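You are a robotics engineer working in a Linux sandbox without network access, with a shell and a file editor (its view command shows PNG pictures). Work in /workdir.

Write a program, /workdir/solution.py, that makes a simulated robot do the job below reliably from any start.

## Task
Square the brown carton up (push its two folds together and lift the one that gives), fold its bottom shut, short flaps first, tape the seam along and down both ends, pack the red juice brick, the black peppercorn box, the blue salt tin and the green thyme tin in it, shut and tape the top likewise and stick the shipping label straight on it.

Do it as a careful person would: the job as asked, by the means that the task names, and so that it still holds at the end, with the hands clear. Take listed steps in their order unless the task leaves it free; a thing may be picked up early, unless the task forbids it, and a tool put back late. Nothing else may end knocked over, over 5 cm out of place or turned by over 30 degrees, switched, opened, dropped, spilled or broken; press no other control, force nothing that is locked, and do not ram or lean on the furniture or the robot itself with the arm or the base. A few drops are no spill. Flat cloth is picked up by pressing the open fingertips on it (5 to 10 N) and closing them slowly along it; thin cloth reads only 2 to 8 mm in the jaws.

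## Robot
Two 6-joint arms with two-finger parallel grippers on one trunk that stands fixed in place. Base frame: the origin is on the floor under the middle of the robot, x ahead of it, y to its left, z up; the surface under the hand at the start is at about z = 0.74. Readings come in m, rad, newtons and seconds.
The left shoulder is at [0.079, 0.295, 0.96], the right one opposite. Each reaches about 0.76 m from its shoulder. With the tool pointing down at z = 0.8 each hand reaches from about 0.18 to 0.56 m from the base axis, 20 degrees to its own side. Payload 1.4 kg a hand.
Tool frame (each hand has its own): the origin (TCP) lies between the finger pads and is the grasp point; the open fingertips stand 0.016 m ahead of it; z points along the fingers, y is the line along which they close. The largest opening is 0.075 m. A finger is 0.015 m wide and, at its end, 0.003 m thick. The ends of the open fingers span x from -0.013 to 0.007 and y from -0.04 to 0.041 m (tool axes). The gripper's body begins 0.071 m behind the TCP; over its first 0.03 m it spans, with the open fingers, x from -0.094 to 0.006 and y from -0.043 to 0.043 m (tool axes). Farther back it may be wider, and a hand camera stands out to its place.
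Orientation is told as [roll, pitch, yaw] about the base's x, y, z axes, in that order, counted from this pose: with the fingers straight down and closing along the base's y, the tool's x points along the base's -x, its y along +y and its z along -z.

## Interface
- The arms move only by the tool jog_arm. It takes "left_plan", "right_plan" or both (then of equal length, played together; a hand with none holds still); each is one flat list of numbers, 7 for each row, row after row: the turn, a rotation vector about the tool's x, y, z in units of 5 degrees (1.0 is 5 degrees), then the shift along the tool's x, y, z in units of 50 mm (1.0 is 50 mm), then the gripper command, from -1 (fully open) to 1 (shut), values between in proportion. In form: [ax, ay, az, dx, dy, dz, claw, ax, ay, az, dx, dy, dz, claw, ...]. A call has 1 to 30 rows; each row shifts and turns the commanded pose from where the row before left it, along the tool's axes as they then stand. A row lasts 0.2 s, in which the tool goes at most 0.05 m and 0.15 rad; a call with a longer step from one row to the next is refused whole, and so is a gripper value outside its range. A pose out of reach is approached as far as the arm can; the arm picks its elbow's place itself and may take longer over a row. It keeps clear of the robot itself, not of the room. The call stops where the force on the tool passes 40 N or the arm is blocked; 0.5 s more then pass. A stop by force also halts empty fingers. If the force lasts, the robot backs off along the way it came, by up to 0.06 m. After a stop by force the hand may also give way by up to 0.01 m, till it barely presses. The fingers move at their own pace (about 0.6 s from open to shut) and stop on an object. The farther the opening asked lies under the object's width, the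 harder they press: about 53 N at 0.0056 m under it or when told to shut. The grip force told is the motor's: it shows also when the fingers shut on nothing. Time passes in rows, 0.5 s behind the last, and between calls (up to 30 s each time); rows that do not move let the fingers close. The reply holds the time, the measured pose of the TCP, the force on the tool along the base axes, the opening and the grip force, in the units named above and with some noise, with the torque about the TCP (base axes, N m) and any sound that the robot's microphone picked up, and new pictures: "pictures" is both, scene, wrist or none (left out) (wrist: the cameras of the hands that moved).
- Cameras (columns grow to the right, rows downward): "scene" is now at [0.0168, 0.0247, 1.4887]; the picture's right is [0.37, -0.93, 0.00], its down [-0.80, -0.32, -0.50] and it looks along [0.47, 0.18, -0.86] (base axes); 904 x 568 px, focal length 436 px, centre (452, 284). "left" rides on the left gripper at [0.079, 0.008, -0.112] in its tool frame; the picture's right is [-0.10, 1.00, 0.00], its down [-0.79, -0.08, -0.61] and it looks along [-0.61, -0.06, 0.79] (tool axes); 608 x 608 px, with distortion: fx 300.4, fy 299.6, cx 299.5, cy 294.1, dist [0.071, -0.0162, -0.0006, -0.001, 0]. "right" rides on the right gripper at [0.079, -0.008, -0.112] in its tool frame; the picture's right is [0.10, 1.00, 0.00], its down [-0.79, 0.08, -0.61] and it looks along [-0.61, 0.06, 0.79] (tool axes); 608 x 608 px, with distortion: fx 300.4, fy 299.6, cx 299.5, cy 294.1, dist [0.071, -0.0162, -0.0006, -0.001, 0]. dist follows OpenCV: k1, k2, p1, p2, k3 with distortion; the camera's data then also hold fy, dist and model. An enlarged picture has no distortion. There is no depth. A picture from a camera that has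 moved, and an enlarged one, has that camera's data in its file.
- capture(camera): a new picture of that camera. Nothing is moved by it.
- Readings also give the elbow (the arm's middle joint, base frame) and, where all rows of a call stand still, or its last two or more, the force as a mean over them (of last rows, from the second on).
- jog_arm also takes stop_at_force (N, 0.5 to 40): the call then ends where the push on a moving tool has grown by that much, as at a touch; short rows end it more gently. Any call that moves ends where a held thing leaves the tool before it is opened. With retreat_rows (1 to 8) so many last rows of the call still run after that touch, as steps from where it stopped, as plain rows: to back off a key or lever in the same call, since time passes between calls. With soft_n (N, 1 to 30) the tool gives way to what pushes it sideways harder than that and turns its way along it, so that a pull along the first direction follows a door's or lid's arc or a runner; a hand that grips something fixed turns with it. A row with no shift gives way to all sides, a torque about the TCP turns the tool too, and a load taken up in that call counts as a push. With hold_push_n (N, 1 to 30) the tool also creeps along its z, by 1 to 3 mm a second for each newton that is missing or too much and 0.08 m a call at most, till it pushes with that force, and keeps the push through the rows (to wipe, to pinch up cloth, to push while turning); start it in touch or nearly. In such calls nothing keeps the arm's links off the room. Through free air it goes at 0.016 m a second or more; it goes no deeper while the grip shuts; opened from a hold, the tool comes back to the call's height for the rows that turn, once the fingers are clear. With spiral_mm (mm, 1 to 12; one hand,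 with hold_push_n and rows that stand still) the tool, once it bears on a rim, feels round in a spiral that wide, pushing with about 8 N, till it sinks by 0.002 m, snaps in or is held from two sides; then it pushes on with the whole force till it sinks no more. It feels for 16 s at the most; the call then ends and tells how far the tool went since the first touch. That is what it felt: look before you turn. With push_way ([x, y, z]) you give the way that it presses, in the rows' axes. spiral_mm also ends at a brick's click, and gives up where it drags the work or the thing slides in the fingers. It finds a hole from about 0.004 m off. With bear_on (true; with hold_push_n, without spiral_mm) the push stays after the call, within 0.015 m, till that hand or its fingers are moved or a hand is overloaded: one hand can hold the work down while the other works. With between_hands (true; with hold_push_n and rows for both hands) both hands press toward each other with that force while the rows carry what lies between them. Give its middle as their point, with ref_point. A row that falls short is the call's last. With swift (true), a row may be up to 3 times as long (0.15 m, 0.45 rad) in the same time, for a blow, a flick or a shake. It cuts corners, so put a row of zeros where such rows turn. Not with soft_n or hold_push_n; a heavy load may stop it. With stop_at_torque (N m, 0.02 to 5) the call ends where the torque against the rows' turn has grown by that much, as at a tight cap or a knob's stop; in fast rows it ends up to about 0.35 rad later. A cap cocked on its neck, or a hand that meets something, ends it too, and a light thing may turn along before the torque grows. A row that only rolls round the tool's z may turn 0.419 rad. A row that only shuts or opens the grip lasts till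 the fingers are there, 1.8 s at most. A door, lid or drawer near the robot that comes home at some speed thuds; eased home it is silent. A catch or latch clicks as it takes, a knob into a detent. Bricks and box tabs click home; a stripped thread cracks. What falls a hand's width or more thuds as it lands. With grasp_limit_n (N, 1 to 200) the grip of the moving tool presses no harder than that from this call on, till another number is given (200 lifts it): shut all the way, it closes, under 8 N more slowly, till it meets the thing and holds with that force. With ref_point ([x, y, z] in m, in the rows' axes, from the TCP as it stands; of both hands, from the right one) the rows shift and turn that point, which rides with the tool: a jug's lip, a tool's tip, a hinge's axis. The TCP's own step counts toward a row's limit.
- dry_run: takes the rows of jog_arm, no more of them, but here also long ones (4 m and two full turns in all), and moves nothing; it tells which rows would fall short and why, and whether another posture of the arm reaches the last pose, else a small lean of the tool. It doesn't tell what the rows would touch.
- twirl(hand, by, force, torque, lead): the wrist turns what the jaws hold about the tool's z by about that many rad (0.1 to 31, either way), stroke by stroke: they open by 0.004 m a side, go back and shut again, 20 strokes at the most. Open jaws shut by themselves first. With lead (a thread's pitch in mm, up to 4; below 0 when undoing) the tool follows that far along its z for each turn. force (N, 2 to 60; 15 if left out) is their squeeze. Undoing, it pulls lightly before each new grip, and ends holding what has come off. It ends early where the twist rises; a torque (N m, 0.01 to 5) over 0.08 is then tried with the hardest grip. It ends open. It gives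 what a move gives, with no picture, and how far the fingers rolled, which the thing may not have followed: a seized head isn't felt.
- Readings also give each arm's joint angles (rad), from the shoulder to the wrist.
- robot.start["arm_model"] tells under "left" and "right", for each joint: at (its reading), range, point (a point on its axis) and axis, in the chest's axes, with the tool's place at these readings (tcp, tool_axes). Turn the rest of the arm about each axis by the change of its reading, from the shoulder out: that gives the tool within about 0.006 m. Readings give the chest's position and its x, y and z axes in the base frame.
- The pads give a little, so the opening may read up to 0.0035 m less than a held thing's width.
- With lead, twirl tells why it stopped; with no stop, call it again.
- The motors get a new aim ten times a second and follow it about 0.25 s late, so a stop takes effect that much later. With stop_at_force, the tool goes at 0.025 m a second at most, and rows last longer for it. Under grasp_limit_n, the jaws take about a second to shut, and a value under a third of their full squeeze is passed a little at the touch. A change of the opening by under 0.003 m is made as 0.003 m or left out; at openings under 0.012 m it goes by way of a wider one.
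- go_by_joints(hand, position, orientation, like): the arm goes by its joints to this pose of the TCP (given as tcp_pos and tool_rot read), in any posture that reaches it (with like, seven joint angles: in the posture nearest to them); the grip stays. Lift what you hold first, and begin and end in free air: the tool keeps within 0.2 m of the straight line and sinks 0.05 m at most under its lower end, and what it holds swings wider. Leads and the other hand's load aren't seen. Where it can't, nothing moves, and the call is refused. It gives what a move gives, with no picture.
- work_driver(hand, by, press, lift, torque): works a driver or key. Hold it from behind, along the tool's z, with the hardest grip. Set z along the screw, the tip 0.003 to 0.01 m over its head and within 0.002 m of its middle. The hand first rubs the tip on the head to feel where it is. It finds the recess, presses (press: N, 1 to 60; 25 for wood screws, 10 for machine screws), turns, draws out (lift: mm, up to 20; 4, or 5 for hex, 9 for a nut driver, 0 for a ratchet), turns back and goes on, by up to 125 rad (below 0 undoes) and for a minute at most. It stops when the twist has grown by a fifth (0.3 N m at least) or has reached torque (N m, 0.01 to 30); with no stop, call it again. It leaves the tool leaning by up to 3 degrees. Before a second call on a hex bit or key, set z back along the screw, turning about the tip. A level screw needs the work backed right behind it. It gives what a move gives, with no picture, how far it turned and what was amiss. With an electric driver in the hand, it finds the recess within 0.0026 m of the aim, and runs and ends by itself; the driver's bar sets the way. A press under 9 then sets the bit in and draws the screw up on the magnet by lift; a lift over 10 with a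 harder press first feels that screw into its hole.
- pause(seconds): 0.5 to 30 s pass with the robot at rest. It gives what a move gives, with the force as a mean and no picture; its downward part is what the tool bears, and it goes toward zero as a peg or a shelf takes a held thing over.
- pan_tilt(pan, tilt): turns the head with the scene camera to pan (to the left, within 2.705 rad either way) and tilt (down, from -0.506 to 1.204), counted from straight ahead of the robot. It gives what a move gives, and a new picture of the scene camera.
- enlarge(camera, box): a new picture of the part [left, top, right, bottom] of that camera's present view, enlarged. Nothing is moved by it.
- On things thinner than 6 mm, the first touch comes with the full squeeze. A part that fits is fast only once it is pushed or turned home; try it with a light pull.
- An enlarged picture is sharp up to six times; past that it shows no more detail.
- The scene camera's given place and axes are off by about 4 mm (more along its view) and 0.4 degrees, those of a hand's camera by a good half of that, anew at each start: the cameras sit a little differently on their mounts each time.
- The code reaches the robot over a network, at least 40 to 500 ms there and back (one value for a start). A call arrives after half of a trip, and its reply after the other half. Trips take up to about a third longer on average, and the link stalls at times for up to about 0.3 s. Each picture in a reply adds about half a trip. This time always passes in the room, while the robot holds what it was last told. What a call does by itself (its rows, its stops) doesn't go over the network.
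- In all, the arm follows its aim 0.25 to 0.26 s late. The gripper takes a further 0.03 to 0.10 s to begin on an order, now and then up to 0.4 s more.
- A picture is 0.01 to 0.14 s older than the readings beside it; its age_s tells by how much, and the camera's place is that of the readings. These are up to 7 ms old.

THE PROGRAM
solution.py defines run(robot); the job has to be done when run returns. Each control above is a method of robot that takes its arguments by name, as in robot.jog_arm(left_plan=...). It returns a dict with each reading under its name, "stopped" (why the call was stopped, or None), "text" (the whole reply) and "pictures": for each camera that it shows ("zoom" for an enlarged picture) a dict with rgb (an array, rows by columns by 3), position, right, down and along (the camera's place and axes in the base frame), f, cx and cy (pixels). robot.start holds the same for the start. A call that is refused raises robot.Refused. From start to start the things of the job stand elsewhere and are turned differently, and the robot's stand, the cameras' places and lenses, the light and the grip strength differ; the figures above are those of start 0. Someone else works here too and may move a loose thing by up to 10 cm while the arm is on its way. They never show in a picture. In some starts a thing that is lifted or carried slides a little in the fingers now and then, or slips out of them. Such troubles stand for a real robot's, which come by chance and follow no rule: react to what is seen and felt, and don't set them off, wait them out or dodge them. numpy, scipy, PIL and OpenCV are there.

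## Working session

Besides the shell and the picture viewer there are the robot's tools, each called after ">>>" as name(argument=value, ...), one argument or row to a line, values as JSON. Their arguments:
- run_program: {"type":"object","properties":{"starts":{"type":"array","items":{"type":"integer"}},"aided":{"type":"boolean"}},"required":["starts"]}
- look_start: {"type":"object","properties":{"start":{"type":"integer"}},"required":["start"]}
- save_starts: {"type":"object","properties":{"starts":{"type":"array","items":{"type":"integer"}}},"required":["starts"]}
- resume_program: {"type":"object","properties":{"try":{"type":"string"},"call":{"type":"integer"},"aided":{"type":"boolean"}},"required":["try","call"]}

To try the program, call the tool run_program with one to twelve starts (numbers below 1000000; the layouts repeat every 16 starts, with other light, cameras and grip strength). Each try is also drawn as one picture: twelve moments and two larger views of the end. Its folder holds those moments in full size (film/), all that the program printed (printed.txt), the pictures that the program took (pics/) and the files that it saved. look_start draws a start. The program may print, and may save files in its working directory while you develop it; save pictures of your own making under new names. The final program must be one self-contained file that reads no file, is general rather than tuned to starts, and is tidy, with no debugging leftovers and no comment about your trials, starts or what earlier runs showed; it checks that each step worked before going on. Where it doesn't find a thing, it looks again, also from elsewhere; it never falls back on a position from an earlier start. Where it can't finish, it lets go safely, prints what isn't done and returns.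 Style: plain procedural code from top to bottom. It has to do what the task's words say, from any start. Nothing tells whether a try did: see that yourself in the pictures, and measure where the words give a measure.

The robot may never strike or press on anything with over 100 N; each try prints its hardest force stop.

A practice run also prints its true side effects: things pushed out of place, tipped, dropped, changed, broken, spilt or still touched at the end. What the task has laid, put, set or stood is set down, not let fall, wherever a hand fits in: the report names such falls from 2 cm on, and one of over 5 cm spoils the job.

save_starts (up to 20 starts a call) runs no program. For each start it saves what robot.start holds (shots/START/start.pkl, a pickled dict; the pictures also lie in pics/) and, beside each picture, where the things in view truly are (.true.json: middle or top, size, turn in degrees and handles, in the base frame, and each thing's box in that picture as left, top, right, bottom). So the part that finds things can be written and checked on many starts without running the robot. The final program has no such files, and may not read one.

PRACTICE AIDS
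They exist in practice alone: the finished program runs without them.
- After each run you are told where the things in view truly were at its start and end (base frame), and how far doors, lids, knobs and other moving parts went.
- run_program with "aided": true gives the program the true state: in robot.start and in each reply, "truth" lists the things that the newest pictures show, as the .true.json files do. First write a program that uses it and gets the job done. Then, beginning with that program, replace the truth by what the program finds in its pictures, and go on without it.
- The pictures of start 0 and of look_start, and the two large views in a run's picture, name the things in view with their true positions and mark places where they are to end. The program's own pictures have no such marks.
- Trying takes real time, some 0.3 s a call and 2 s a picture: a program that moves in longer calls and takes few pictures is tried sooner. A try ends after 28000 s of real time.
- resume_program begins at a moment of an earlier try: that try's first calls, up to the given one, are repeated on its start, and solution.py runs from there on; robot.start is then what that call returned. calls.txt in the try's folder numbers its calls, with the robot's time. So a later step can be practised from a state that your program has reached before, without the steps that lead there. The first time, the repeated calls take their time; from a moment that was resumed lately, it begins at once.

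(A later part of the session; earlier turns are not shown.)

```bash
cd /workdir && wc -l src/*.py && cat b.sh && cat src/j_run.py && cat src/z_dev.py
```

```text
   305 src/a_arm.py
   134 src/b_see.py
   175 src/c_find.py
   260 src/d_square.py
    67 src/e_gun.py
   207 src/f_fold.py
    91 src/g_tape.py
   119 src/h_pack.py
    51 src/i_label.py
    37 src/j_run.py
    49 src/z_dev.py
  1495 total
# b.sh [last step] [run mark]
L=${1:-99}; [ $# -gt 0 ] && shift; python mk.py src/*.py "$@"; sed -i "s/^LAST = 99/LAST = $L/" solution.py; python -m pyflakes solution.py 2>/dev/null; python -c "import solution"
# ---- the job
def work_rating(K):
    """How well the upper end can be folded and taped with the carton in this frame."""
    end = upper_end(K); left, right = sides(K, (0, 2)); flaps = turned(S['flaps'], end, {left: -47 * D})
    creased = turned(flaps, end, {1: 48 * D, 3: 48 * D}); locked = turned(flaps, end, {1: 86 * D, 3: 86 * D, left: 44 * D})
    if end: yield clearance(panels(K, S['skew'], turned(flaps, end, {left: -85 * D}))) / 0.05
    yield from (way[1] for way in taping_ways(K, locked))
    yield from (way[1] + 0.3 for way in [*[crease_way('right', K, flaps, i) for i in (1, 3)], *locking_ways(K, creased), *long_flap_ways(K, locked, right)])
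def stand(end):
    """Stand the carton where the hands can work on it, with this end up."""
    spots = np.array(list(itertools.product(V(0.405, 0.42, 0.435) + 0.015 * end, np.arange(-0.085 + 0.04 * end, 0.06, 0.02), (160, 155, 165) + (-20, -25, -15) * end)))
    prices = 3 * norm(spots[:, :2] - V(0.42 + 0.015 * end, -0.045)) + np.abs(spots[:, 2] % 180 - 160) / 150
    def rate(K):
        yield carton_path(S['K'], K)[1]
        yield from work_rating(K)
        yield max(way[1] for way in carry_ways(K, end)) + 0.1
    S['spot'] = make_room(rate, [standing(x, y, turn * D, end) for x, y, turn in spots], prices)[0]; bring(S['spot'])
def turn_over():
    persist(tip_over, lambda: measure(1, 6) and abs(S['K'][2, 2]) < 0.7)
    mark('tipped')  # dev
    stand(1)
STEPS = [('finding the things', survey), ('making room', lambda: (clear_items(), clear_gun())), ('squaring the carton up', square_up), ('standing it bottom up', lambda: stand(0)),
         ('folding the bottom', shut_end), ('taping the bottom', tape_seam), ('turning the carton over', turn_over), ('packing', pack), ('folding the top', shut_end), ('taping the top', tape_seam),
         ('sticking the label on', stick_label), ('putting the gun back', lambda: move_gun(S['home']['gun']))]
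def run(robot):
    begin(robot)
    first = restore()  # dev
    for k, (name, step) in enumerate(STEPS):
        if k < first or k > LAST: continue  # dev
        S['step'] = k; P('BEGIN', name, S['n'], round(S['last']['t']))  # dev
        trouble = attempt(step)
        if trouble:
            let_go(); attempt(park); print('Stopped, as %s. Not done: %s.' % (trouble, ', '.join(name for name, _ in STEPS[k:])))
            P('FAILED', name, trouble)  # dev
            return
        S['step'] = k + 1; mark('s%d' % (k + 1))  # dev
    P('DONE')  # dev
# ---- practice only
WHICH = []
def why(hand, poses, enough, skip=(), force=None, **kw):
    q, m = ik(hand, np.array(poses)); names = list(S['things']) + ['arm']; out = {'reach': (round(m.min(), 2), int(m.argmin()), np.round(q[m.argmin()], 1).tolist())} if m.min() < enough * 10 else {}
    base = gap(hand, q, skip=names, **kw)
    for n in names + ['self']:
        g = gap(hand, q, skip=[k for k in names if k != n or k in skip], **kw); g = g if n == 'self' else np.where(g < base, g, 1)
        if g.min() < enough: out[n] = (round(g.min(), 3), int(g.argmin()))
    return str(out).replace('np.float64', '')
TR = {}
def truth():
    T = {t['name'].replace('brown carton ', ''): t for t in S['last'].get('truth', [])}; TR.update(T)
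    return T
def show(tag=''):
    T = truth(); c = T.get('brown carton')
    P('   T', tag, (c['centre'], c['yaw'], c['tilt']) if c else None, ' '.join('%s:%.0f' % (''.join(w[0] for w in n.split()), t['now']) for n, t in sorted(T.items()) if abs(t.get('now', 0)) > 2 and n not in ('back wall',)))
def true_frame(name): return frame(rz(TR[name]['yaw'] * D), TR[name]['centre'])
MARKS = {}
def mark(name):
    MARKS[name] = pickle.dumps(({k: v for k, v in S.items() if k not in ('robot', 'last')}, TR)); P('MARK', name, S['n'])
    pickle.dump(MARKS, open('marks.pkl', 'wb'))
def restore():
    import base64, zlib
    truth()
    if 'STATE' not in globals(): return 0
    s, t = pickle.loads(zlib.decompress(base64.b64decode(STATE[1]))); S.update(s); TR.update(t); S['sent'] = s.get('sent', dict(s['aim'])); S['taped'] = s['taped'] if np.ndim(s.get('taped')) else np.array([s['step'] > 5, s['step'] > 9])
    return S['step']
LAST = 99
import pickle
np.set_printoptions(suppress=True, precision=4, linewidth=200)
LOG = []
def P(*a):
    if not LOG: LOG.append(open('log.txt', 'w'))
    print(*a, file=LOG[0], flush=True)
def loc(C,tag):
    show(tag);P('      ',*['%s %s %s'%(h[0],np.round(at(inv(C),tip(h)),3),np.round(C[:3,:3].T@felt(h),1)) for h in HANDS])
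def draw(pic,solids,name):
    im=np.ascontiguousarray(pic['rgb'].astype(np.uint8)[:,:,::-1]);im[pic['hidden']>0,0]=140
    for group in solids:
        for u in outline(pic,group)[3]: cv2.circle(im,tuple(int(a) for a in u),1,(255,255,0),-1)
    cv2.imwrite(name,im)
def report(tag,pic=None):
    T,h=S['things']['carton'][0];c=truth().get('brown carton')
    P('  ==',tag,'front wall err',c and np.round((T[:3,3]-c['centre'])*1e3),'K',np.round(S['K'][:3,3],3),'long axis %.1f skew %.1f'%(heading(S['K'][:3,0])/D,S['skew']/D),np.round(S['flaps']/D).astype(int).tolist());show()
    if pic is not None: draw(pic,[solids(S['things']['carton'])],'fit_%03d.jpg'%S['n'])
def versus(name,T,tag=''):
    t=TR.get({'gun': 'red tape gun', 'label': 'shipping label', 'carton': 'brown carton'}.get(name, name))
    e=t and wrap(heading(T[:3,0])-t['yaw']*D-np.pi/2*(name in ('label','carton')))
    P('  at',name.split()[0],tag,np.round(T[:3,3],3),round(heading(T[:3,0])/D),*(('err',np.round((T[:3,3]-t['centre'])*1e3).astype(int),0 if 'tin' in name else round((wrap(2*e)/2 if name in ITEMS else e)/D,1)) if t else ()))
```

```bash
cd /workdir && cat src/f_fold.py
```

```text
# ---- carrying the carton by a flap
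def upper_end(K): return int(K[2, 2] > 0)
def carton_path(K, goal):
    """The carton's frames on its way between two places, lifted only if it is to be tipped, and a rating of the room that it has."""
    shape = S['skew'], S['flaps']
    tipped = norm(K[2, :3] - goal[2, :3]) > 0.5; swung = [shifted(goal, sway * goal[:3, 1]) for sway in (-0.04, 0.04) if tipped and abs(goal[2, 2]) > 0.7]
    path = [K] + [shifted(resting(between(K, goal, t), *shape), (0.02 if tipped else 0.002) * Z) for t in np.linspace(0, 1, 7)] + [goal]
    return path, min([clearance(panels(T, *shape)) for T in path[2::2] + swung] + [inside(at(goal, CORNERS * V(0.065, 0.04, 0.03)))]) / 0.02
def landing(goal):
    """This frame for the carton, or one beside it that is wholly on the table if the carton is tipped on its way there."""
    tipped = norm(S['K'][2, :3] - goal[2, :3]) > 0.5
    return shifted(goal, tipped * max(0.005 - inside(at(goal, CORNERS * V(LENGTH, WIDTH, HEIGHT) / 2)), 0) * S['at']['table'][:3, 0])
def carry_ways(goal, end):
    """The best pinch of each hand on each flap of one end, for the carton's way to this frame."""
    K = S['K']; skew, flaps = S['skew'], S['flaps']; goal = landing(goal); boards = panels(np.eye(4), skew, flaps); path, room = carton_path(K, goal)
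    frames = np.array([K] + path + [goal]); moving = stages([(T, skew, flaps) for T in frames])
    for k in range(4 + 4 * end, 8 + 4 * end):
        F, half = boards[k]
        def way(*how):
            T = pinch(half[0], *how); back = shifted(T, -0.05 * T[:3, 2])
            return F @ np.array([back] + [T] * len(path) + [back])
        options = ways(way, (1, -1), (45, 60, 30, 75, 15, 90, 0, 105, -15), (0, 0.025, 0.05), (1, -1))
        for hand in HANDS:
            poses, rating = pick(hand, frames, options, 0.012, width=0.03, skip=['arm'], carton=moving[:k] + moving[k + 1:])
            yield poses, min(room, rating) - 0.1 * (flaps[end, k % 4] > -20 * D) - 0.3 * (flaps[end, k % 4] > 15 * D), hand
def move_carton(goal, end):
    """Pinch a flap of one end, and carry the carton to this frame."""
    (near, grip, *way, down, off), _, hand = best(max(carry_ways(goal, end), key=lambda w: w[1]))[0]
    P('  move', hand, np.round(goal[:3, 3], 3), round(heading(goal[:3, 0]) / D), round(_, 2))  # dev
    pinch_flap(hand, near, grip); go(hand, *way); feel_flap(hand); go(hand, down, speed=0.05); servo(hand, down, limit=5); jaws(hand, 0.03)
    loc(np.eye(4), 'down')  # dev
    set_carton(landing(goal), S['skew'], S['flaps']); go(hand, off, speed=0.06)
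def bring(goal, slack=1):
    """Bring the standing carton into this frame, unless it is there within so many times the usual."""
    def there(k=1): return S['K'][2, 2] * goal[2, 2] > 0.7 and norm((S['K'] - goal)[:3, 3]) < 0.02 * k and norm((S['K'] - goal)[:3, 0]) < 7 * D * k
    if not there(slack): persist(lambda: move_carton(goal, upper_end(goal)), lambda: measure(4, 6) and there(), 4)
def work(step, done, strict=False):
    """Do a step on the standing carton, which is first brought back to its spot if it has drifted far, or if a try has failed."""
    tries = iter(((2, 0), (0.6, -0.7), (1, -0.7), (1, -0.7)))
    def placed_step():
        slack, least = next(tries); attempt(bring, S['spot'], slack); S['least'] = least; step()
    persist(placed_step, done, 4, strict)
def standing(x, y, turn, end):
    """The frame of the carton standing with this end up."""
    return resting(frame(rz(turn) @ rx(np.pi * (1 - end)), V(x, y, 1)), S['skew'], S['flaps'])
# ---- folding the flaps of the upper end
def hinge(K, i, way=1):
    """The frame at the middle of an upper flap's hinge: z up, and x inward, or outward for the other way."""
    T, half = panels(K, S['skew'])[i]
    return frame(rz(heading(-way * T[:3, 2])), T[:3, 3] + half[1] * Z)
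def on_flap(angle, pitch, roll, camera, side, r, width):
    """The pose, in a hinge's frame, in which the outer finger's pad bears on the flap at this angle; the fingers lean inward by pitch, along the hinge by roll."""
    R = ry(-pitch * D) @ rx(roll * D) @ aim_axes(0, 0, camera * D)
    return frame(R, r * V(np.sin(angle), 0, np.cos(angle)) + BOARD / 2 * V(-np.cos(angle), 0, np.sin(angle)) + side * Y + np.sign(R[0, 1]) * R[:, 1] * width / 2)
def sweep(hand, K, i, states, width, r, pitches, rolls, sides, other=None, away=V(-0.04, 0, 0.07), sense=1, room=0.008):
    """The best way for this hand's outer pad to follow an upper flap through these states of the flaps, and its rating."""
    angles = np.array([sense * f[upper_end(K), i] for f in states]); angles[0] -= 9 * D
    def way(pitch, roll, side, camera):
        T = [on_flap(a, p, roll, camera, side, r, width) for a, p in zip(angles, np.interp(angles, angles[[0, -1]], pitch))]
        return [shifted(T[0], V(-0.03, 0, 0.015))] + T + [shifted(T[-1], away)]
    moving = stages([(K, S['skew'], f) for f in [states[0], *states, states[-1]]])
    return pick(hand, hinge(K, i, sense), ways(way, pitches, rolls, sides, (90, -90)), room, width=width, touch=['carton'], tips=12, skip=['arm'] * (other is None), carton=moving,
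                other=None if other is None else ik(OTHER[hand], other)[0])
def sides(K, flaps): return sorted(flaps, key=lambda i: -hinge(K, i)[1, 3])
def states(flaps, end, which, *rows): return [turned(flaps, end, dict(zip(which, np.array(row) * D))) for row in rows]
def follow(K, jobs, steps, hold=None, sense=1):
    """Let each hand lead its flap through these states, harder while it lags; a job is the flap, the way, the jaws' opening and the force."""
    end = upper_end(K)
    for k, f in enumerate(steps):
        inward = {hand: hinge(K, i, sense)[:3, :3] @ V(np.cos(f[end, i]), 0, -sense * np.sin(f[end, i])) for hand, (i, *_) in jobs.items()}; more = dict.fromkeys(jobs, 0)
        for _ in range(4):
            aims = {}
            for hand, (i, W, width, force) in jobs.items():
                F = inward[hand] * (min(force, 1 + 2 * k) + more[hand]); aims[hand] = bear(hand, W[k + 1], F, -np.sign(W[k + 1][:3, 1] @ inward[hand]) * Y * width / 2)
                if hold is not None: aims[OTHER[hand]] = bear(OTHER[hand], hold, -F * V(1, 1, 0) - 7 * Z)
            play(aims, 0.07)
            loc(K, 'fold')  # dev
            lags = {hand: dot(W[k + 1][:3, 3] - tip(hand), inward[hand]) for hand, (_, W, *_) in jobs.items()}
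            if max(lags.values()) < 0.012: break
            more = {hand: more[hand] + 3 * (lags[hand] > 0.012) for hand in jobs}
        if max(lags.values()) > 0.02: raise Failed('a flap is stuck')
def long_flaps(end, degrees): return some_flaps(end, (0, 2), degrees)
def ends(K): return sorted((1, 3), key=lambda i: hinge(K, i)[0, 3])
ROLLS = (0, 15, -15, 30, -30, 45, -45)
# How a pinched short flap goes on under the outer finger from half shut: its angle, the fingers' pitch and their opening.
PRESSES = [[(angle, -54 + (last + 54) * part, width) for angle, part, width in ((64, 0.33, 0.018), (76, 0.67, 0.028), (88, 1, 0.035))] for last in (0, -15, -30)]
def crease_way(hand, K, flaps, i, other=None):
    """The best way for this hand to pinch an upper flap and turn it halfway in, and then to press a short flap down or to leave a long one."""
    end = upper_end(K); short = i % 2; first = [(a, -a, 0) for a in np.linspace(min(flaps[end, i] / D, 45), 54 if short else 58, 5 + 3 * (flaps[end, i] < -20 * D))]
    endings = PRESSES if short else [[(last, -last, 0)] for last in (74, 70, 66, 62)]
    def clear_of(T): return shifted(T, 0.042 * unit(unit(T[:3, 3] * V(1, 0, 1)) - T[:3, 2] / 2))
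    def way(roll, side, camera, k):
        T = [on_flap(angle * D, pitch, roll, camera, side, 0.056, width) for angle, pitch, width in first + endings[k]]
        return [clear_of(T[0])] + T + [shifted(T[-1], V(-0.02, 0, 0.075)) if short else clear_of(T[-1])]
    moving = stages([(K, S['skew'], turned(flaps, end, {i: angle * D})) for angle, *_ in [first[0], *first, *endings[0], [42 if short else 66]]])
    rolls, sides = (ROLLS + (60, -60), (0, 0.02, -0.02, 0.04, -0.04)) if short else ((70, -70, 65, -65, 60, -60, 50, -50, 40, -40), (0.088, -0.088, 0.078, -0.078))
    poses, prices, which = ways(way, rolls, sides, (90, -90), range(len(endings))); options = poses, prices + (not short) * 0.0012 * (np.arange(len(poses)) % 4), which
    return pick(hand, hinge(K, i), options, 0.012, width=0.035 if short else 0.01, touch=['carton'], tips=12, skip=['arm'] * (other is None), other=other, carton=moving)
def pinch_flap(hand, near, grip, width=0.04): travel(hand, near, width); go(hand, grip, speed=0.06); servo(hand, grip, limit=4); grab_flap(hand)
def turn_flap(hand, i, way, lever):
    """Turn a pinched upper flap along this way, pressing the carton on the table so far inward of the hinge."""
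    for T in way:
        point = at(inv(T), at(hinge(S['K'], i), lever, 0, 0)); force = min(7, 0.16 / np.abs(give(hand, ik(hand, T)[0], Z, point)).max())
        if attempt(push, hand, T, -force * Z, point=point): push(hand, T, -0.6 * force * Z, point=point)
        feel_flap(hand)
        loc(S['K'], 'turn')  # dev
def press_down(hand, T, forces, **kw):
    """Press the fingertips down to this pose, harder while they stay above it."""
    for force in forces:
        push(hand, T, -force * Z, **kw)
        loc(S['K'], 'press')  # dev
        if tip(hand)[2] - T[2, 3] < 0.007: return
def set_flaps(angles): set_carton(S['K'], S['skew'], turned(S['flaps'], upper_end(S['K']), {i: a * D for i, a in angles.items()}))
def crease(i):
    """Fold a short upper flap in with one hand, and let it spring back to about half shut."""
    way, _, hand = best(max([(*crease_way(hand, S['K'], S['flaps'], i), hand) for hand in HANDS], key=lambda w: w[1]))[0]
    pinch_flap(hand, *way[:2]); turn_flap(hand, i, way[2:-4], 0.04)
    for T, (_, _, width) in zip(way[-4:-1], PRESSES[0]): press_down(hand, T, (5, 8, 11), widths={hand: width})
    play({hand: bear(hand, way[-2:-5:-1])}, 0.08); go(hand, way[-1]); set_flaps({i: 45})
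def pressing_way(K, i, r, steps, L):
    """The right hand's way over a long flap, onto it at r from its hinge, down with it and off it, through five states of the flaps and clear of these poses of the left hand."""
    angle = steps[0][upper_end(K), i]; on, flat = r * V(np.sin(angle), 0, np.cos(angle)) + 0.002 * Z, V(r, 0, 0.002)
    def way(side, lean, toward, camera): return [tool(lean, toward, camera, p + side * Y) for p in (on + 0.035 * Z, on, flat, flat, V(r - 0.02, 0, 0.07))]
    options = ways(way, (0, 0.025, -0.025, 0.05, -0.05), (8, 18, 28), range(0, 360, 45), (0, 90, 180, -90))
    return pick('right', hinge(K, i), options, 0.012, width=0, touch=['carton'], other=ik('left', L)[0], carton=stages([(K, S['skew'], f) for f in steps]))
def long_flap_ways(K, flaps, i, other=None):
    """The left hand's way to turn a long flap halfway in, and the right hand's ways to press it flat and, before that, to hold the opposite one down if it is folded."""
    end = upper_end(K); k = (i + 2) % 4; now, opposite = flaps[end, [i, k]] / D
    L, rating = crease_way('left', K, turned(flaps, end, {k: 80 * D} if opposite > 20 else {}), i, other); yield L, rating
    last = np.arccos(unit(at(inv(hinge(K, i)), L[-2][:3, 3]) * V(1, 0, 1))[2]) / D
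    yield pressing_way(K, i, 0.056, states(flaps, end, [i], [last], [last], [90], [90], [44]), L[-2:])
    if opposite > 20: yield pressing_way(K, k, 0.046, states(flaps, end, (i, k), (now, opposite), (now, opposite), (now, 90), (last, 90), (last, 60)), L[1:-1:2])
def press_on(R, force):
    travel('right', R[0], 0); servo('right', between(R[0], R[1], 0.6)); push('right', R[1], -force * Z)
def press_off(R): play({'right': bear('right', R[[1, -1]], np.outer((-2, 0), Z))}, 0.06)
def fold_long_flap(i, L, R, opposite=None, leave=None):
    """Turn a long flap halfway in with the left hand; let the right hand leave the flaps that it holds, and press this one flat."""
    lever = 0.02 if S['flaps'][upper_end(S['K']), i] < -20 * D else 0.05; pinch_flap('left', *L[:2])
    if opposite is not None: press_on(opposite, 1); push('right', between(*opposite[1:3], 0.6), -5 * Z); press_down('right', opposite[2], (9, 12))
    turn_flap('left', i, L[2:-2], lever); set_flaps({i: 58})
    if leave is not None: go('right', leave)
    turn_flap('left', i, L[-2:-1], lever); set_flaps({i: 66})
    if opposite is not None: press_off(opposite)
    press_on(R, 6)
    loc(S['K'], 'both')  # dev
    push('left', L[-2], 0 * Z); jaws('left', 0.014); go('left', L[-1]); press_down('right', R[2], (13, 17, 21)); press_off(R); set_flaps({i: 44, 1: 87, 3: 87})
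def locking_ways(K, flaps):
    """The right hand's way down with the far short flap, the left hand's with the near one, and the ways with the left long flap."""
    end = upper_end(K); near, far = ends(K); long = sides(K, (0, 2))[0]; a, b = flaps[end, [near, far]] / D
    steps = states(flaps, end, (near, far), (a, b), (65, b + 3), (80, b + 10), (92, 68), (92, 82), (92, 92))
    way = np.sign(hinge(K, far)[:3, 1] @ hinge(K, long)[:3, 0]); later = states(steps[-1], end, [long], [20], [40], [60])
    R, rating = sweep('right', K, far, steps + later, 0.075, 0.067, [(p, 0) for p in (0, -15)], -way * V(20, 25, 15), way * V(0.034, 0.028), away=0.1 * Z, room=0.004); yield R, rating, steps
    yield sweep('left', K, near, steps, 0.03, 0.05, [(p, p) for p in (45, 55, 35)], ROLLS, way * V(0.012, 0.022), R[4:7])
    yield from long_flap_ways(K, steps[-1], long, ik('right', R[-2:])[0])
def lock_short_flaps():
    """Hold both short flaps down with the right hand's open fingers, and fold the left long flap over them."""
    K = S['K']; near, far = ends(K); (R, _, steps), (L, _), (turn, _), (press, _) = best(*locking_ways(K, S['flaps']))
    travel('right', R[0], 0.075); travel('left', L[0], 0.03); servo('right', R[1])
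    follow(K, {'left': (near, L, 0.03, 5), 'right': (far, R, 0.075, 3)}, steps)
    push('right', R[-2], -4 * Z); go('left', L[-1]); set_carton(K, S['skew'], steps[-1])
    loc(K, 'held')  # dev
    fold_long_flap(sides(K, (0, 2))[0], turn, press, leave=R[-1])
def folded(i, least=30):
    end = upper_end(S['K'])
    return measure(3, some_flaps(end, [i], 12)) and S['flaps'][end, i] > least * D
def shut_long_flaps():
    """Fold each long flap that still stands too steep to be caught for taping."""
    for i in sides(S['K'], (0, 2)):
        if S['flaps'][upper_end(S['K']), i] < 36 * D: work(lambda: fold_long_flap(i, *[way for way, _ in best(*long_flap_ways(S['K'], S['flaps'], i))]), lambda: folded(i, 36))
def shut_end():
    """Fold the upper end shut, short flaps first."""
    end = upper_end(S['K']); left = sides(S['K'], (0, 2))[0]
    for i in ends(S['K']): work(lambda: crease(i), lambda: folded(i))
    mark('creased%d' % end)  # dev
    work(lock_short_flaps, lambda: folded(left) and S['flaps'][end, [1, 3]].min() > 75 * D)
    mark('locked%d' % end)  # dev
    shut_long_flaps()
# ---- turning the carton over
def clasp(side, way, along):
    """A pose in the carton's frame with the open fingertips on a long wall; the fingers slant a little toward a heading in that wall."""
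    z = V(np.cos(way * D), 0, np.sin(way * D)) * np.sin(14 * D) - side * np.cos(14 * D) * Y
    return frame(axes(z, side * Y), V(along, side * (WIDTH / 2 + BOARD + 0.001), 0.01))
def tipping_ways(spot):
    """The carton's way to this place, and on over its far end; and each hand's best clasp for that."""
    K = S['K']; ahead = np.sign(K[0, 0]); square = frame(rz(heading(spot[:3, 0]) - heading(ahead * K[:3, 0])) @ K[:3, :3], V(*spot[:2, 3], K[2, 3]))
    path, room = carton_path(square, resting(square @ frame(ry(-ahead * 90 * D), 0 * Z), S['skew'], S['flaps'])); yield path[-1], room
    for hand, side in zip(HANDS, np.sign(K[1, 1]) * V(1, -1)):
        def way(toward):
            T = clasp(side, toward, -0.03 * ahead); back = shifted(T, side * 0.03 * Y); W = [G @ T for G in path]
            return [frame(W[0][:3, :3], at(K, p[:3, 3])) for p in (back, T)] + W + [path[-1] @ back]
        yield pick(hand, np.eye(4), ways(way, range(0, 360, 10)), 0.012, width=0.04, skip=['arm', 'carton'])
def tip_over():
    """Take the carton between both hands by its long walls, and lay it on its far end."""
    places = list(itertools.product(np.arange(0.37, 0.52, 0.03), (0, 0.02, -0.02), V(0, 3, -3, 6, -6) * D))
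    spot, rating = make_room(lambda T: (r for _, r in tipping_ways(T)), [place(*p) for p in places], [norm(V(x - 0.43, y)) + abs(t) / 2 for x, y, t in places])
    (goal, _), (L, _), (R, _) = best(*tipping_ways(spot))
    P('  tip', np.round(spot[:2, 3], 3), rating)  # dev
    def hold(k, force, speed=0.08):
        F = force * unit((L[k] - R[k])[:3, 3]); play({'left': bear('left', L[k], -F), 'right': bear('right', R[k], F)}, speed)
        loc(np.eye(4), k)  # dev
    travel('left', L[0], 0.04); travel('right', R[0], 0.04)
    for hand, W in zip(HANDS, (L, R)): servo(hand, between(W[0], W[1], 0.5))
    hold(1, 5, 0.03); hold(2, 6, 0.04); hold(2, 9)
    if abs(norm(tip('left') - tip('right')) - WIDTH - 2 * BOARD) > 0.015: raise Failed('the carton is not between the hands')
    for k in range(3, len(L) - 1): hold(k, 9)
    hold(-2, 0, 0.03); play({'left': bear('left', L[-1]), 'right': bear('right', R[-1])}, 0.06)
    set_carton(goal, S['skew'], S['flaps'])
```

```bash
cd /workdir && cat src/h_pack.py && cat src/g_tape.py
```

```text
# ---- packing
FLOOR = TABLE + 2 * BOARD + 0.001
SLOTS = {'red juice brick': (-0.05, 0.034), 'black peppercorn box': (-0.05, -0.034), 'blue salt tin': (0.035, 0.034), 'green thyme tin': (0.035, -0.034)}
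def bending_ways(K, flaps, i, angle):
    boards = panels(K, S['skew'], flaps); F, half = boards.pop(8 + (i + 2) % 4); sense = np.sign(angle)
    steps = [turned(flaps, 1, {i: a}) for a in np.linspace(flaps[1, i], angle * D, 9)]
    def way(*how):
        T = pinch(half[0], *how)
        return [shifted(T, -0.05 * T[:3, 2]), T]
    R, rating = pick('right', F, ways(way, (1, -1), (120, 105, 135), half[0] - V(0.012, 0.027), (1, -1)), 0.012, width=0.03, skip=['arm'], carton=boards); yield R, rating, steps
    pitches = [(p, q) for p in (55, 45) for q in (40, 50)] if sense > 0 else [(p, q) for p in (0, -10, -20, -30) for q in (-20, -30)]
    L, rating = sweep('left', K, i, steps, 0.02 + 0.015 * (sense > 0), 0.058, pitches, ROLLS, (0, -0.02, 0.02), R, V(-0.04, 0, 0.13) if i % 2 else V(0, 0, 0.09), sense); yield L, rating, steps
def bend_flap(i, angle):
    """Hold the carton by the opposite top flap, and bend this one to this angle, from which it springs back."""
    K = S['K']; ((above, hold), _, steps), (L, _, _) = best(*bending_ways(K, S['flaps'], i, angle))
    pinch_flap('right', above, hold)
    width, force = (0.035, 3) if angle > 0 else (0.02, 5 if i % 2 else 7)
    travel('left', L[0], width); follow(K, {'left': (i, L, width, force)}, steps, hold, np.sign(angle))
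    go('left', L[-3], L[-4], L[-5], L[-1]); push('right', hold, 0 * Z); jaws('right', 0.03); go('right', above)
    set_carton(K, S['skew'], turned(steps[-1], 1, {i: min(angle, 0) / 2 * D}))
def bend(i, angle):
    work(lambda: bend_flap(i, angle), lambda: measure(1, some_flaps(1, [i], 10)) and (S['flaps'][1, i] < -25 * D if angle < 0 else S['flaps'][1, i] > -15 * D))
def item_grip(half, grasp, turn=0):
    """The hand's pose in an item's frame: the jaws close along its y, on its upper part."""
    lean, along, twist = grasp
    return frame(rz(turn * D), 0 * Z) @ tool(lean, twist, 180, (half[0] - half[1]) * along, 0, half[2] - 0.017)
def item_balls(half): return np.column_stack([np.vstack([CORNERS, CORNERS[::2] * V(1, 0, 1), CORNERS[::2] * V(0, 1, 1)]) * (half - 0.006), np.full(16, 0.006)])
def jaws_for(half): return min(2 * half[1] + 0.022, 0.075)
# A grasp is the fingers' lean, their place along the item and their twist; the awkward ones only serve to move an item.
GRASPS = [(lean, 0.5, 0) for lean in (0, 8, 15, 22, -8, 32)]
AWKWARD = [(lean, along, twist) for twist in (0, 14, -14) for along in (0.5, -1) for lean in (-24, 15, 28, 40)]
def taking_way(name, G, grasp):
    """The best way down onto this item in this frame, by this grasp."""
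    half = S['things'][name][0][1]; turns = range(0, 360, 20) if abs(half[0] - half[1]) < 0.001 else (0, 180)
    return pick('left', G, ways(lambda t: [shifted(item_grip(half, grasp, t), z * Z) for z in (0.08, 0)], turns), 0.008, width=jaws_for(half), skip=[name])
def take_item(name, grasp):
    G, half = S['things'][name][0]; (_, grip), _ = best(taking_way(name, G, grasp))[0]
    take('left', name, inv(G) @ grip, jaws_for(half), 2 * half[1], 10); carry('left', inv(item_grip(half, grasp)), item_balls(half)); S['load']['left'] = Z, 0 * Z
    go('left', shifted(pose('left'), 0.08 * Z))
# About where the carton will stand open for packing.
PACKING = place(0.44, -0.03, 160 * D) @ offset(0, 0, HEIGHT / 2 + BOARD)
def handy(name, G):
    """How well an item in this frame can be taken while the carton stands open for packing."""
    things = S['things']; S['things'] = dict(things, carton=panels(PACKING, 90 * D, V((90, 90, 90, 90), (-45, -52, 0, 0)) * D))
    rating = min(box_gap(b, G[:3, 3]) for b in S['things']['carton']) / 0.08, max(taking_way(name, G, grasp)[1] for grasp in GRASPS); S['things'] = things
    return min(rating)
def clear_items():
    """Move the items that the carton would be in the way of later on."""
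    for name in ITEMS:
        if handy(name, S['things'][name][0][0]) < 0.5: move_item(name, PACKING)
def move_item(name, work):
    """Set an item down on a free spot, far from the place of the work."""
    def carry_item():
        locate(name); G, half = S['things'][name][0]; grasp = search(lambda a: [taking_way(name, G, a)[1]], GRASPS + AWKWARD, np.arange(len(GRASPS + AWKWARD)) * 0.01)[0]
        def rate(T):
            yield min(inside(T[:3, 3]) - 0.04, clearance([(shifted(T, half[2] * Z), half), (T, half)], name) - 0.015) / 0.02
            yield taking_way(name, T, grasp)[1]
            yield handy(name, T)
        spots = [frame(rz(heading(p - BASE['left']) + turn), p) for turn in (0, 0.6, -0.6)[:1 + 2 * int(half[0] > half[1])] for p in spread_over(S['at']['table'] @ offset(0, 0, half[2]), TOP[1], 0.025) if 0.22 < norm((p - BASE['left'])[:2]) < 0.52 and p[0] > 0.2]
        goal = search(rate, spots, [0.5 - min(norm((T - work)[:2, 3]), 0.5) for T in spots])[0]; (_, down), _ = best(taking_way(name, goal, grasp))[0]
        P('  item', name, np.round(G[:2, 3], 3), np.round(goal[:2, 3], 3), grasp)  # dev
        take_item(name, grasp); S['taken']['left'] = name, down @ inv(S['taken']['left'][2]) @ S['taken']['left'][1], down; put_back('left')
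    def seen():
        park(); locate(name)
        return True
    persist(carry_item, seen, strict=True)
def plan_room(rate, choices, prices):
    """The best choice, its rating, and the items that have to be moved for it, if that helps much."""
    choice, rating = search(rate, choices, prices); items = {name: S['things'].pop(name) for name in ITEMS if name in S['things'] and rating < 0.75}; in_the_way = []
    other, better = search(rate, choices, prices) if items else (choice, rating)
    if better > rating + 0.25:
        choice, rating = other, better
        for name in items:
            S['things'][name] = items[name]
            if search(rate, [choice], [0])[1] < rating - 0.15: in_the_way.append(name); del S['things'][name]
    S['things'].update(items)
    return choice, rating, in_the_way
def make_room(rate, choices, prices):
    """The best of these frames for the carton and its rating, with the items moved out of its way."""
    choice, rating, in_the_way = plan_room(rate, choices, prices)
    for name in in_the_way: move_item(name, choice)
    return choice, rating
def packing_ways(name, grasp):
    """The best way to take this item by this grasp, and to set it into the carton."""
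    G, half = S['things'][name][0]; K = S['K']; grip = item_grip(half, grasp)
    yield taking_way(name, G, grasp)
    def way(tilt, pitch, turn, du, lean):
        T = frame(rx(tilt * D) @ ry(pitch * D) @ rz(turn * D), V(*SLOTS[name], FLOOR - TABLE + half[2] + 0.015) + du * X) @ grip; entry, mouth = tool(lean, 0, 180, -0.06, 0, 0.215), tool(lean, 0, 180, -0.02, 0, 0.16)
        over = shifted(T, V(0, -T[1, 2] * 0.03, 0.04))
        return [entry, mouth, between(mouth, over, 0.6), over, T]
    options = ways(way, np.sign(SLOTS[name][1]) * V(12, 17, 22), (0, 6, -6, 12), (0, 10, -10), (0, 0.006, -0.006), (15, 25)); carry('left', inv(grip), item_balls(half))
    rated = pick('left', place(*K[:2, 3], heading(np.sign(K[0, 0]) * K[:3, 0])), options, 0.01, width=2 * half[1] + 0.008, skip=[name]); carry('left', None, None)
    yield rated
def put_in(name):
    """Take an item gently with the left hand, and set it down in its corner of the carton."""
    def plan(): return search(lambda a: (r for _, r in packing_ways(name, a)), GRASPS, np.arange(len(GRASPS)) * 0.02)
    def lower():
        go('left', way[1]); servo('left', way[1], 1); go('left', *way[2:4], speed=0.08); servo('left', way[3], limit=6)
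        go('left', way[4], speed=0.05); push('left', shifted(way[4], -0.012 * Z), -3 * Z); T = pose('left') @ inv(item_grip(half, grasp))
        loc(np.eye(4), name)  # dev
        if T[2, 3] > FLOOR + half[2] + 0.022 or opening('left') < half[1]: raise Failed('the %s does not get to the bottom' % name)
        release('left', 2 * half[1] + 0.01); S['packed'].append(name)
        S['things'].setdefault('packed', []).append(box(frame(rz(heading(T[:3, 0])), V(*T[:2, 3], FLOOR + half[2])), *2 * half))
        P('   item', TR.get(name), np.round(T[:3, 3], 3))  # dev
    locate(name); grasp, rating = plan()
    if rating < 0.5 and rating < max(list(packing_ways(name, a))[1][1] for a in GRASPS) - 0.25: move_item(name, S['K']); grasp, rating = plan()
    _, (way, _) = best(*packing_ways(name, grasp)); half = S['things'][name][0][1]
    take_item(name, grasp); travel('left', way[0], speed=0.15); trouble = attempt(lower)
    go('left', *[T for T in way[:0:-1] if T[2, 3] > tip('left')[2] - 0.015], way[0])
    if trouble: raise Failed(trouble)
def pack():
    """Spread the top flaps that are in the way, put the items in, and raise the near flap again."""
    near = ends(S['K'])[0]; S['packed'] = []
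    bend(sides(S['K'], (0, 2))[0], -85); bend(near, -110)
    mark('spread')  # dev
    for name in SLOTS: work(lambda: put_in(name), lambda: measure() and name in S['packed'])
    del S['things']['packed']
    mark('filled')  # dev
    bend(near, 55)
# ---- taping
END = LENGTH / 2 + BOARD
def seam(K):
    """The frame on the middle of the upper seam: x along it toward the robot, z up."""
    return frame(rz(heading(-np.sign(K[0, 0]) * K[:3, 0])), K[:3, 3] + (HEIGHT / 2 + BOARD) * Z)
def gun_pose(p, tilt):
    """The hand's pose in the seam's frame, with the gun's roller at this place and its handle tilted forward."""
    R = ry(tilt * D) @ np.column_stack([-Z, -X, Y])
    return frame(R, p - R @ ROLLER) @ (S['grip'] if S['held']['right'] is not None else GRIPS[0])
def roller(H): return at(inv(H) @ pose('right') @ inv(S['grip']), ROLLER)
def press_roller(H, p, tilt, force, hold):
    """Bring the roller to this place with this force, while the left hand holds the carton against it; gives the force still wanting."""
    F = H[:3, :3] @ force; point = at(inv(S['grip']), ROLLER); aims = {'right': bear('right', H @ gun_pose(p, tilt), F, point)}
    if hold is not None: aims['left'] = bear('left', hold, -0.8 * F * V(1, 1, 0) - 16 * Z)
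    r = play(aims, 0.05)
    P('  roller', np.round(roller(H), 3), np.round(p, 3), round(tilt), np.round(force, 1), np.round(H[:3, :3].T @ felt('right', point), 1), 'L', np.round(at(inv(H), tip('left')), 3), re.findall('heard.*', r['text'])); show()  # dev
def wanting(H, error):
    """The force that moves the roller by this much."""
    J = H[:3, :3].T @ jacobian('right', joints('right'), at(inv(S['grip']), ROLLER))[:3]
    return np.linalg.solve(J / STIFF @ J.T, error)
def roll(H, into, step, goal, tilt, hold):
    """Roll along a face of the carton in steps, keeping to the seam's line, till the roller has come as far as goal."""
    start = roller(H); way = unit(step); force = 6 * into + V(0.7, 0, 2) * way; free = 1 - np.abs(into)
    for _ in range(30):
        left = goal - dot(roller(H), way)
        if left < 0.003 or 'snap' in S['heard']: return
        p = roller(H) * V(1, 0, 1) + way * min(left, norm(step)); press_roller(H, p, tilt(p), force, hold)
        if dot(roller(H) - start, into) > 0.02: raise Failed('the roller has run off the carton')
        force = 6 * into + free * np.clip(force + V(0.6, 0.4, 0.6) * wanting(H, free * (p - roller(H))), V(-3, -2, -5), V(3, 2, 5))
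    raise Failed('the roller is stuck')
def hover(H, p, tilt, hold, near):
    """Bring the roller to this place through the air."""
    force = 0 * Z
    for _ in range(5):
        press_roller(H, p, tilt, force, hold)
        if (np.abs(p - roller(H)) < near).all(): return force
        force = force + 0.8 * wanting(H, p - roller(H))
    return force
def taping_ways(K, flaps):
    """The right hand's way with the gun, and the left hand's holds on the near end and on the far end of the seam."""
    H = seam(K); carton = panels(K, S['skew'], turned(flaps, upper_end(K), dict.fromkeys(range(4), 90 * D))); held = S['held']['right']; r = END + 0.012
    way = [gun_pose(V(x, 0, z), tilt) for x, z, tilt in ((-r - 0.035, -0.047, 3), (-r, 0.022, 3), (0.06 - r, 0.012, 3), (0, 0.012, 20), (r, 0.012, 52), (r, -0.055, 52), (r, -0.055, 25), (r + 0.03, 0.045, 25))]
    if held is None: carry('right', inv(GRIPS[0]), GUN_BALLS)
    rated = [pick('right', H, ways(lambda: way), 0.012, width=0.022, skip=['carton', 'arm'])]; Q = ik('right', H @ np.array(way))[0]
    for other, rise, places, sides, towards in ((Q[:3], 0.07, (0.07, 0.08, 0.06), [0], [180]), (Q[4:7], 0.035, (-0.04, -0.07, -0.01, 0.02), (0, -0.018, -0.036), range(60, 241, 30))):
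        options = ways(lambda x, y, lean, toward, camera: [tool(lean, toward, camera, x, y, z) for z in (rise, 0)], places, sides, (20, 12), towards, (180, 0))
        rated.append(pick('left', H, options, 0.015, width=0.06, touch=['carton'], other=other, carton=carton))
    S['held']['right'] = held
    return rated
def hold_long_flaps(H, hold):
    """Catch both long flaps with the left hand's open fingers, and press them shut."""
    K = S['K']; end = upper_end(K); first = np.clip(S['flaps'][end, [0, 2]].min(), 35 * D, 70 * D)
    on_both = lambda angle, width, more=0: shifted(hold, ((WIDTH - width) / 2 / np.tan(angle) + more) * Z)
    travel('left', on_both(first, 0.075, 0.035), 0.075); servo('left', on_both(first, 0.075, 0.022))
    for a, width, force in ((first, 0.075, 2), ((first + 70 * D) / 2, 0.064, 6), (72 * D, 0.05, 10), (90 * D, 0.044, 16)):
        push('left', on_both(a, width), -force * Z, widths={'left': width})
        loc(H, round(a / D))  # dev
    if at(inv(H), tip('left'))[2] > 0.008: raise Failed('the long flaps do not shut')
    set_carton(K, S['skew'], turned(S['flaps'], end, dict.fromkeys(range(4), 90 * D)))
def lift_off(hand, T, away=0.05 * Z): push(hand, T, 0 * Z, 0.1); go(hand, shifted(T, away))
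def tape():
    """Roll the gun up the far wall, along the seam and down the near wall, and cut the tape."""
    H = seam(S['K']); A = H[:3, :3]; _, ((_, hold), _), ((above, far_hold), _) = best(*taping_ways(S['K'], S['flaps']))
    hold_long_flaps(H, hold); p = V(-END - 0.012, 0, -0.047); upright = lambda p: 3; S['heard'] = ''
    travel('right', H @ gun_pose(p - 0.035 * X, 3), speed=0.15); servo('right', H @ gun_pose(p - 0.012 * X, 3))
    press_roller(H, p, 3, 6 * X, hold); roll(H, X, 0.008 * Z, -0.014, upright, hold); far = roller(H)[0]; near = far + 2 * END + 0.022
    press_roller(H, roller(H), 3, 0.5 * X + 1.5 * Z, hold); hover(H, V(far, 0, 0.022), 3, hold, V(0.02, 0.02, 0.005))
    force = hover(H, V(far + 0.022, 0, 0.02), 3, hold, V(0.005, 0.006, 0.01)); press_roller(H, V(far + 0.022, 0, 0.011), 3, force * X - 6 * Z, hold)
    if roller(H)[2] < -0.003: raise Failed('the roller has missed the top')
    roll(H, -Z, 0.014 * X, far + 0.06, upright, hold); press_roller(H, roller(H), 3, -8 * Z, None); lift_off('left', hold, A @ V(0.02, 0, 0.06)); park('left')
    roll(H, -Z, 0.014 * X, near - 0.028, lambda p: np.interp(p[0], (-0.04, END - 0.02), (3, 52)), None); top = roller(H)[2]
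    if 'snap' in S['heard']: raise Failed('the tape has torn')
    hold = far_hold; travel('left', above, 0.05); go('left', hold); push('left', hold, -16 * Z)
    hover(H, V(near, 0, top), 52, hold, V(0.004, 0.01, 0.01)); hover(H, V(near, 0, top - 0.026), 52, hold, V(0.008, 0.005, 0.005))
    press_roller(H, V(near - 0.004, 0, top - 0.026), 52, -6 * X, hold); roll(H, -X, -0.009 * Z, 0.063 - top, lambda p: 52, hold); p = roller(H)
    P(S['heard'])  # dev
    whole = p[2] < top - 0.045 and S['heard'].count('rip') >= 8
    for tilt in (52, 44, 36, 29, 22):
        if tilt < 52: press_roller(H, p, tilt, -4 * X, hold)
        if 'snap' in S['heard']: break
    S['whole'] = whole; press_roller(H, p + 0.03 * X, tilt, 0 * X, hold); lift_off('left', hold, (above - hold)[:3, 3]); attempt(park, 'left'); go('right', H @ gun_pose(p + V(0.03, 0, 0.1), tilt))
    if not whole: raise Failed('the tape has not run from end to end')
def tape_seam():
    """Take the gun from its place, tape the upper seam, and put the gun back."""
    end = upper_end(S['K']); S['whole'] = False
    def run_tape():
        best(*taping_ways(S['K'], S['flaps'])); locate('gun')
        if gun_reach(GRIPS[0], S['at']['gun']) < 0.6: move_gun(gun_spot(lambda: [clearance(S['things']['carton']) / 0.1], -2))
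        take_gun(GRIPS[0]); tape(); park('left'); put_back('right')
    work(run_tape, lambda: measure(1, long_flaps(end, 8)) and S['whole'] and S['flaps'][end, [0, 2]].min() > 78 * D)
    S['taped'][end] = True; set_carton(S['K'], 90 * D, turned(S['flaps'], end, dict.fromkeys(range(4), 90 * D)))
```

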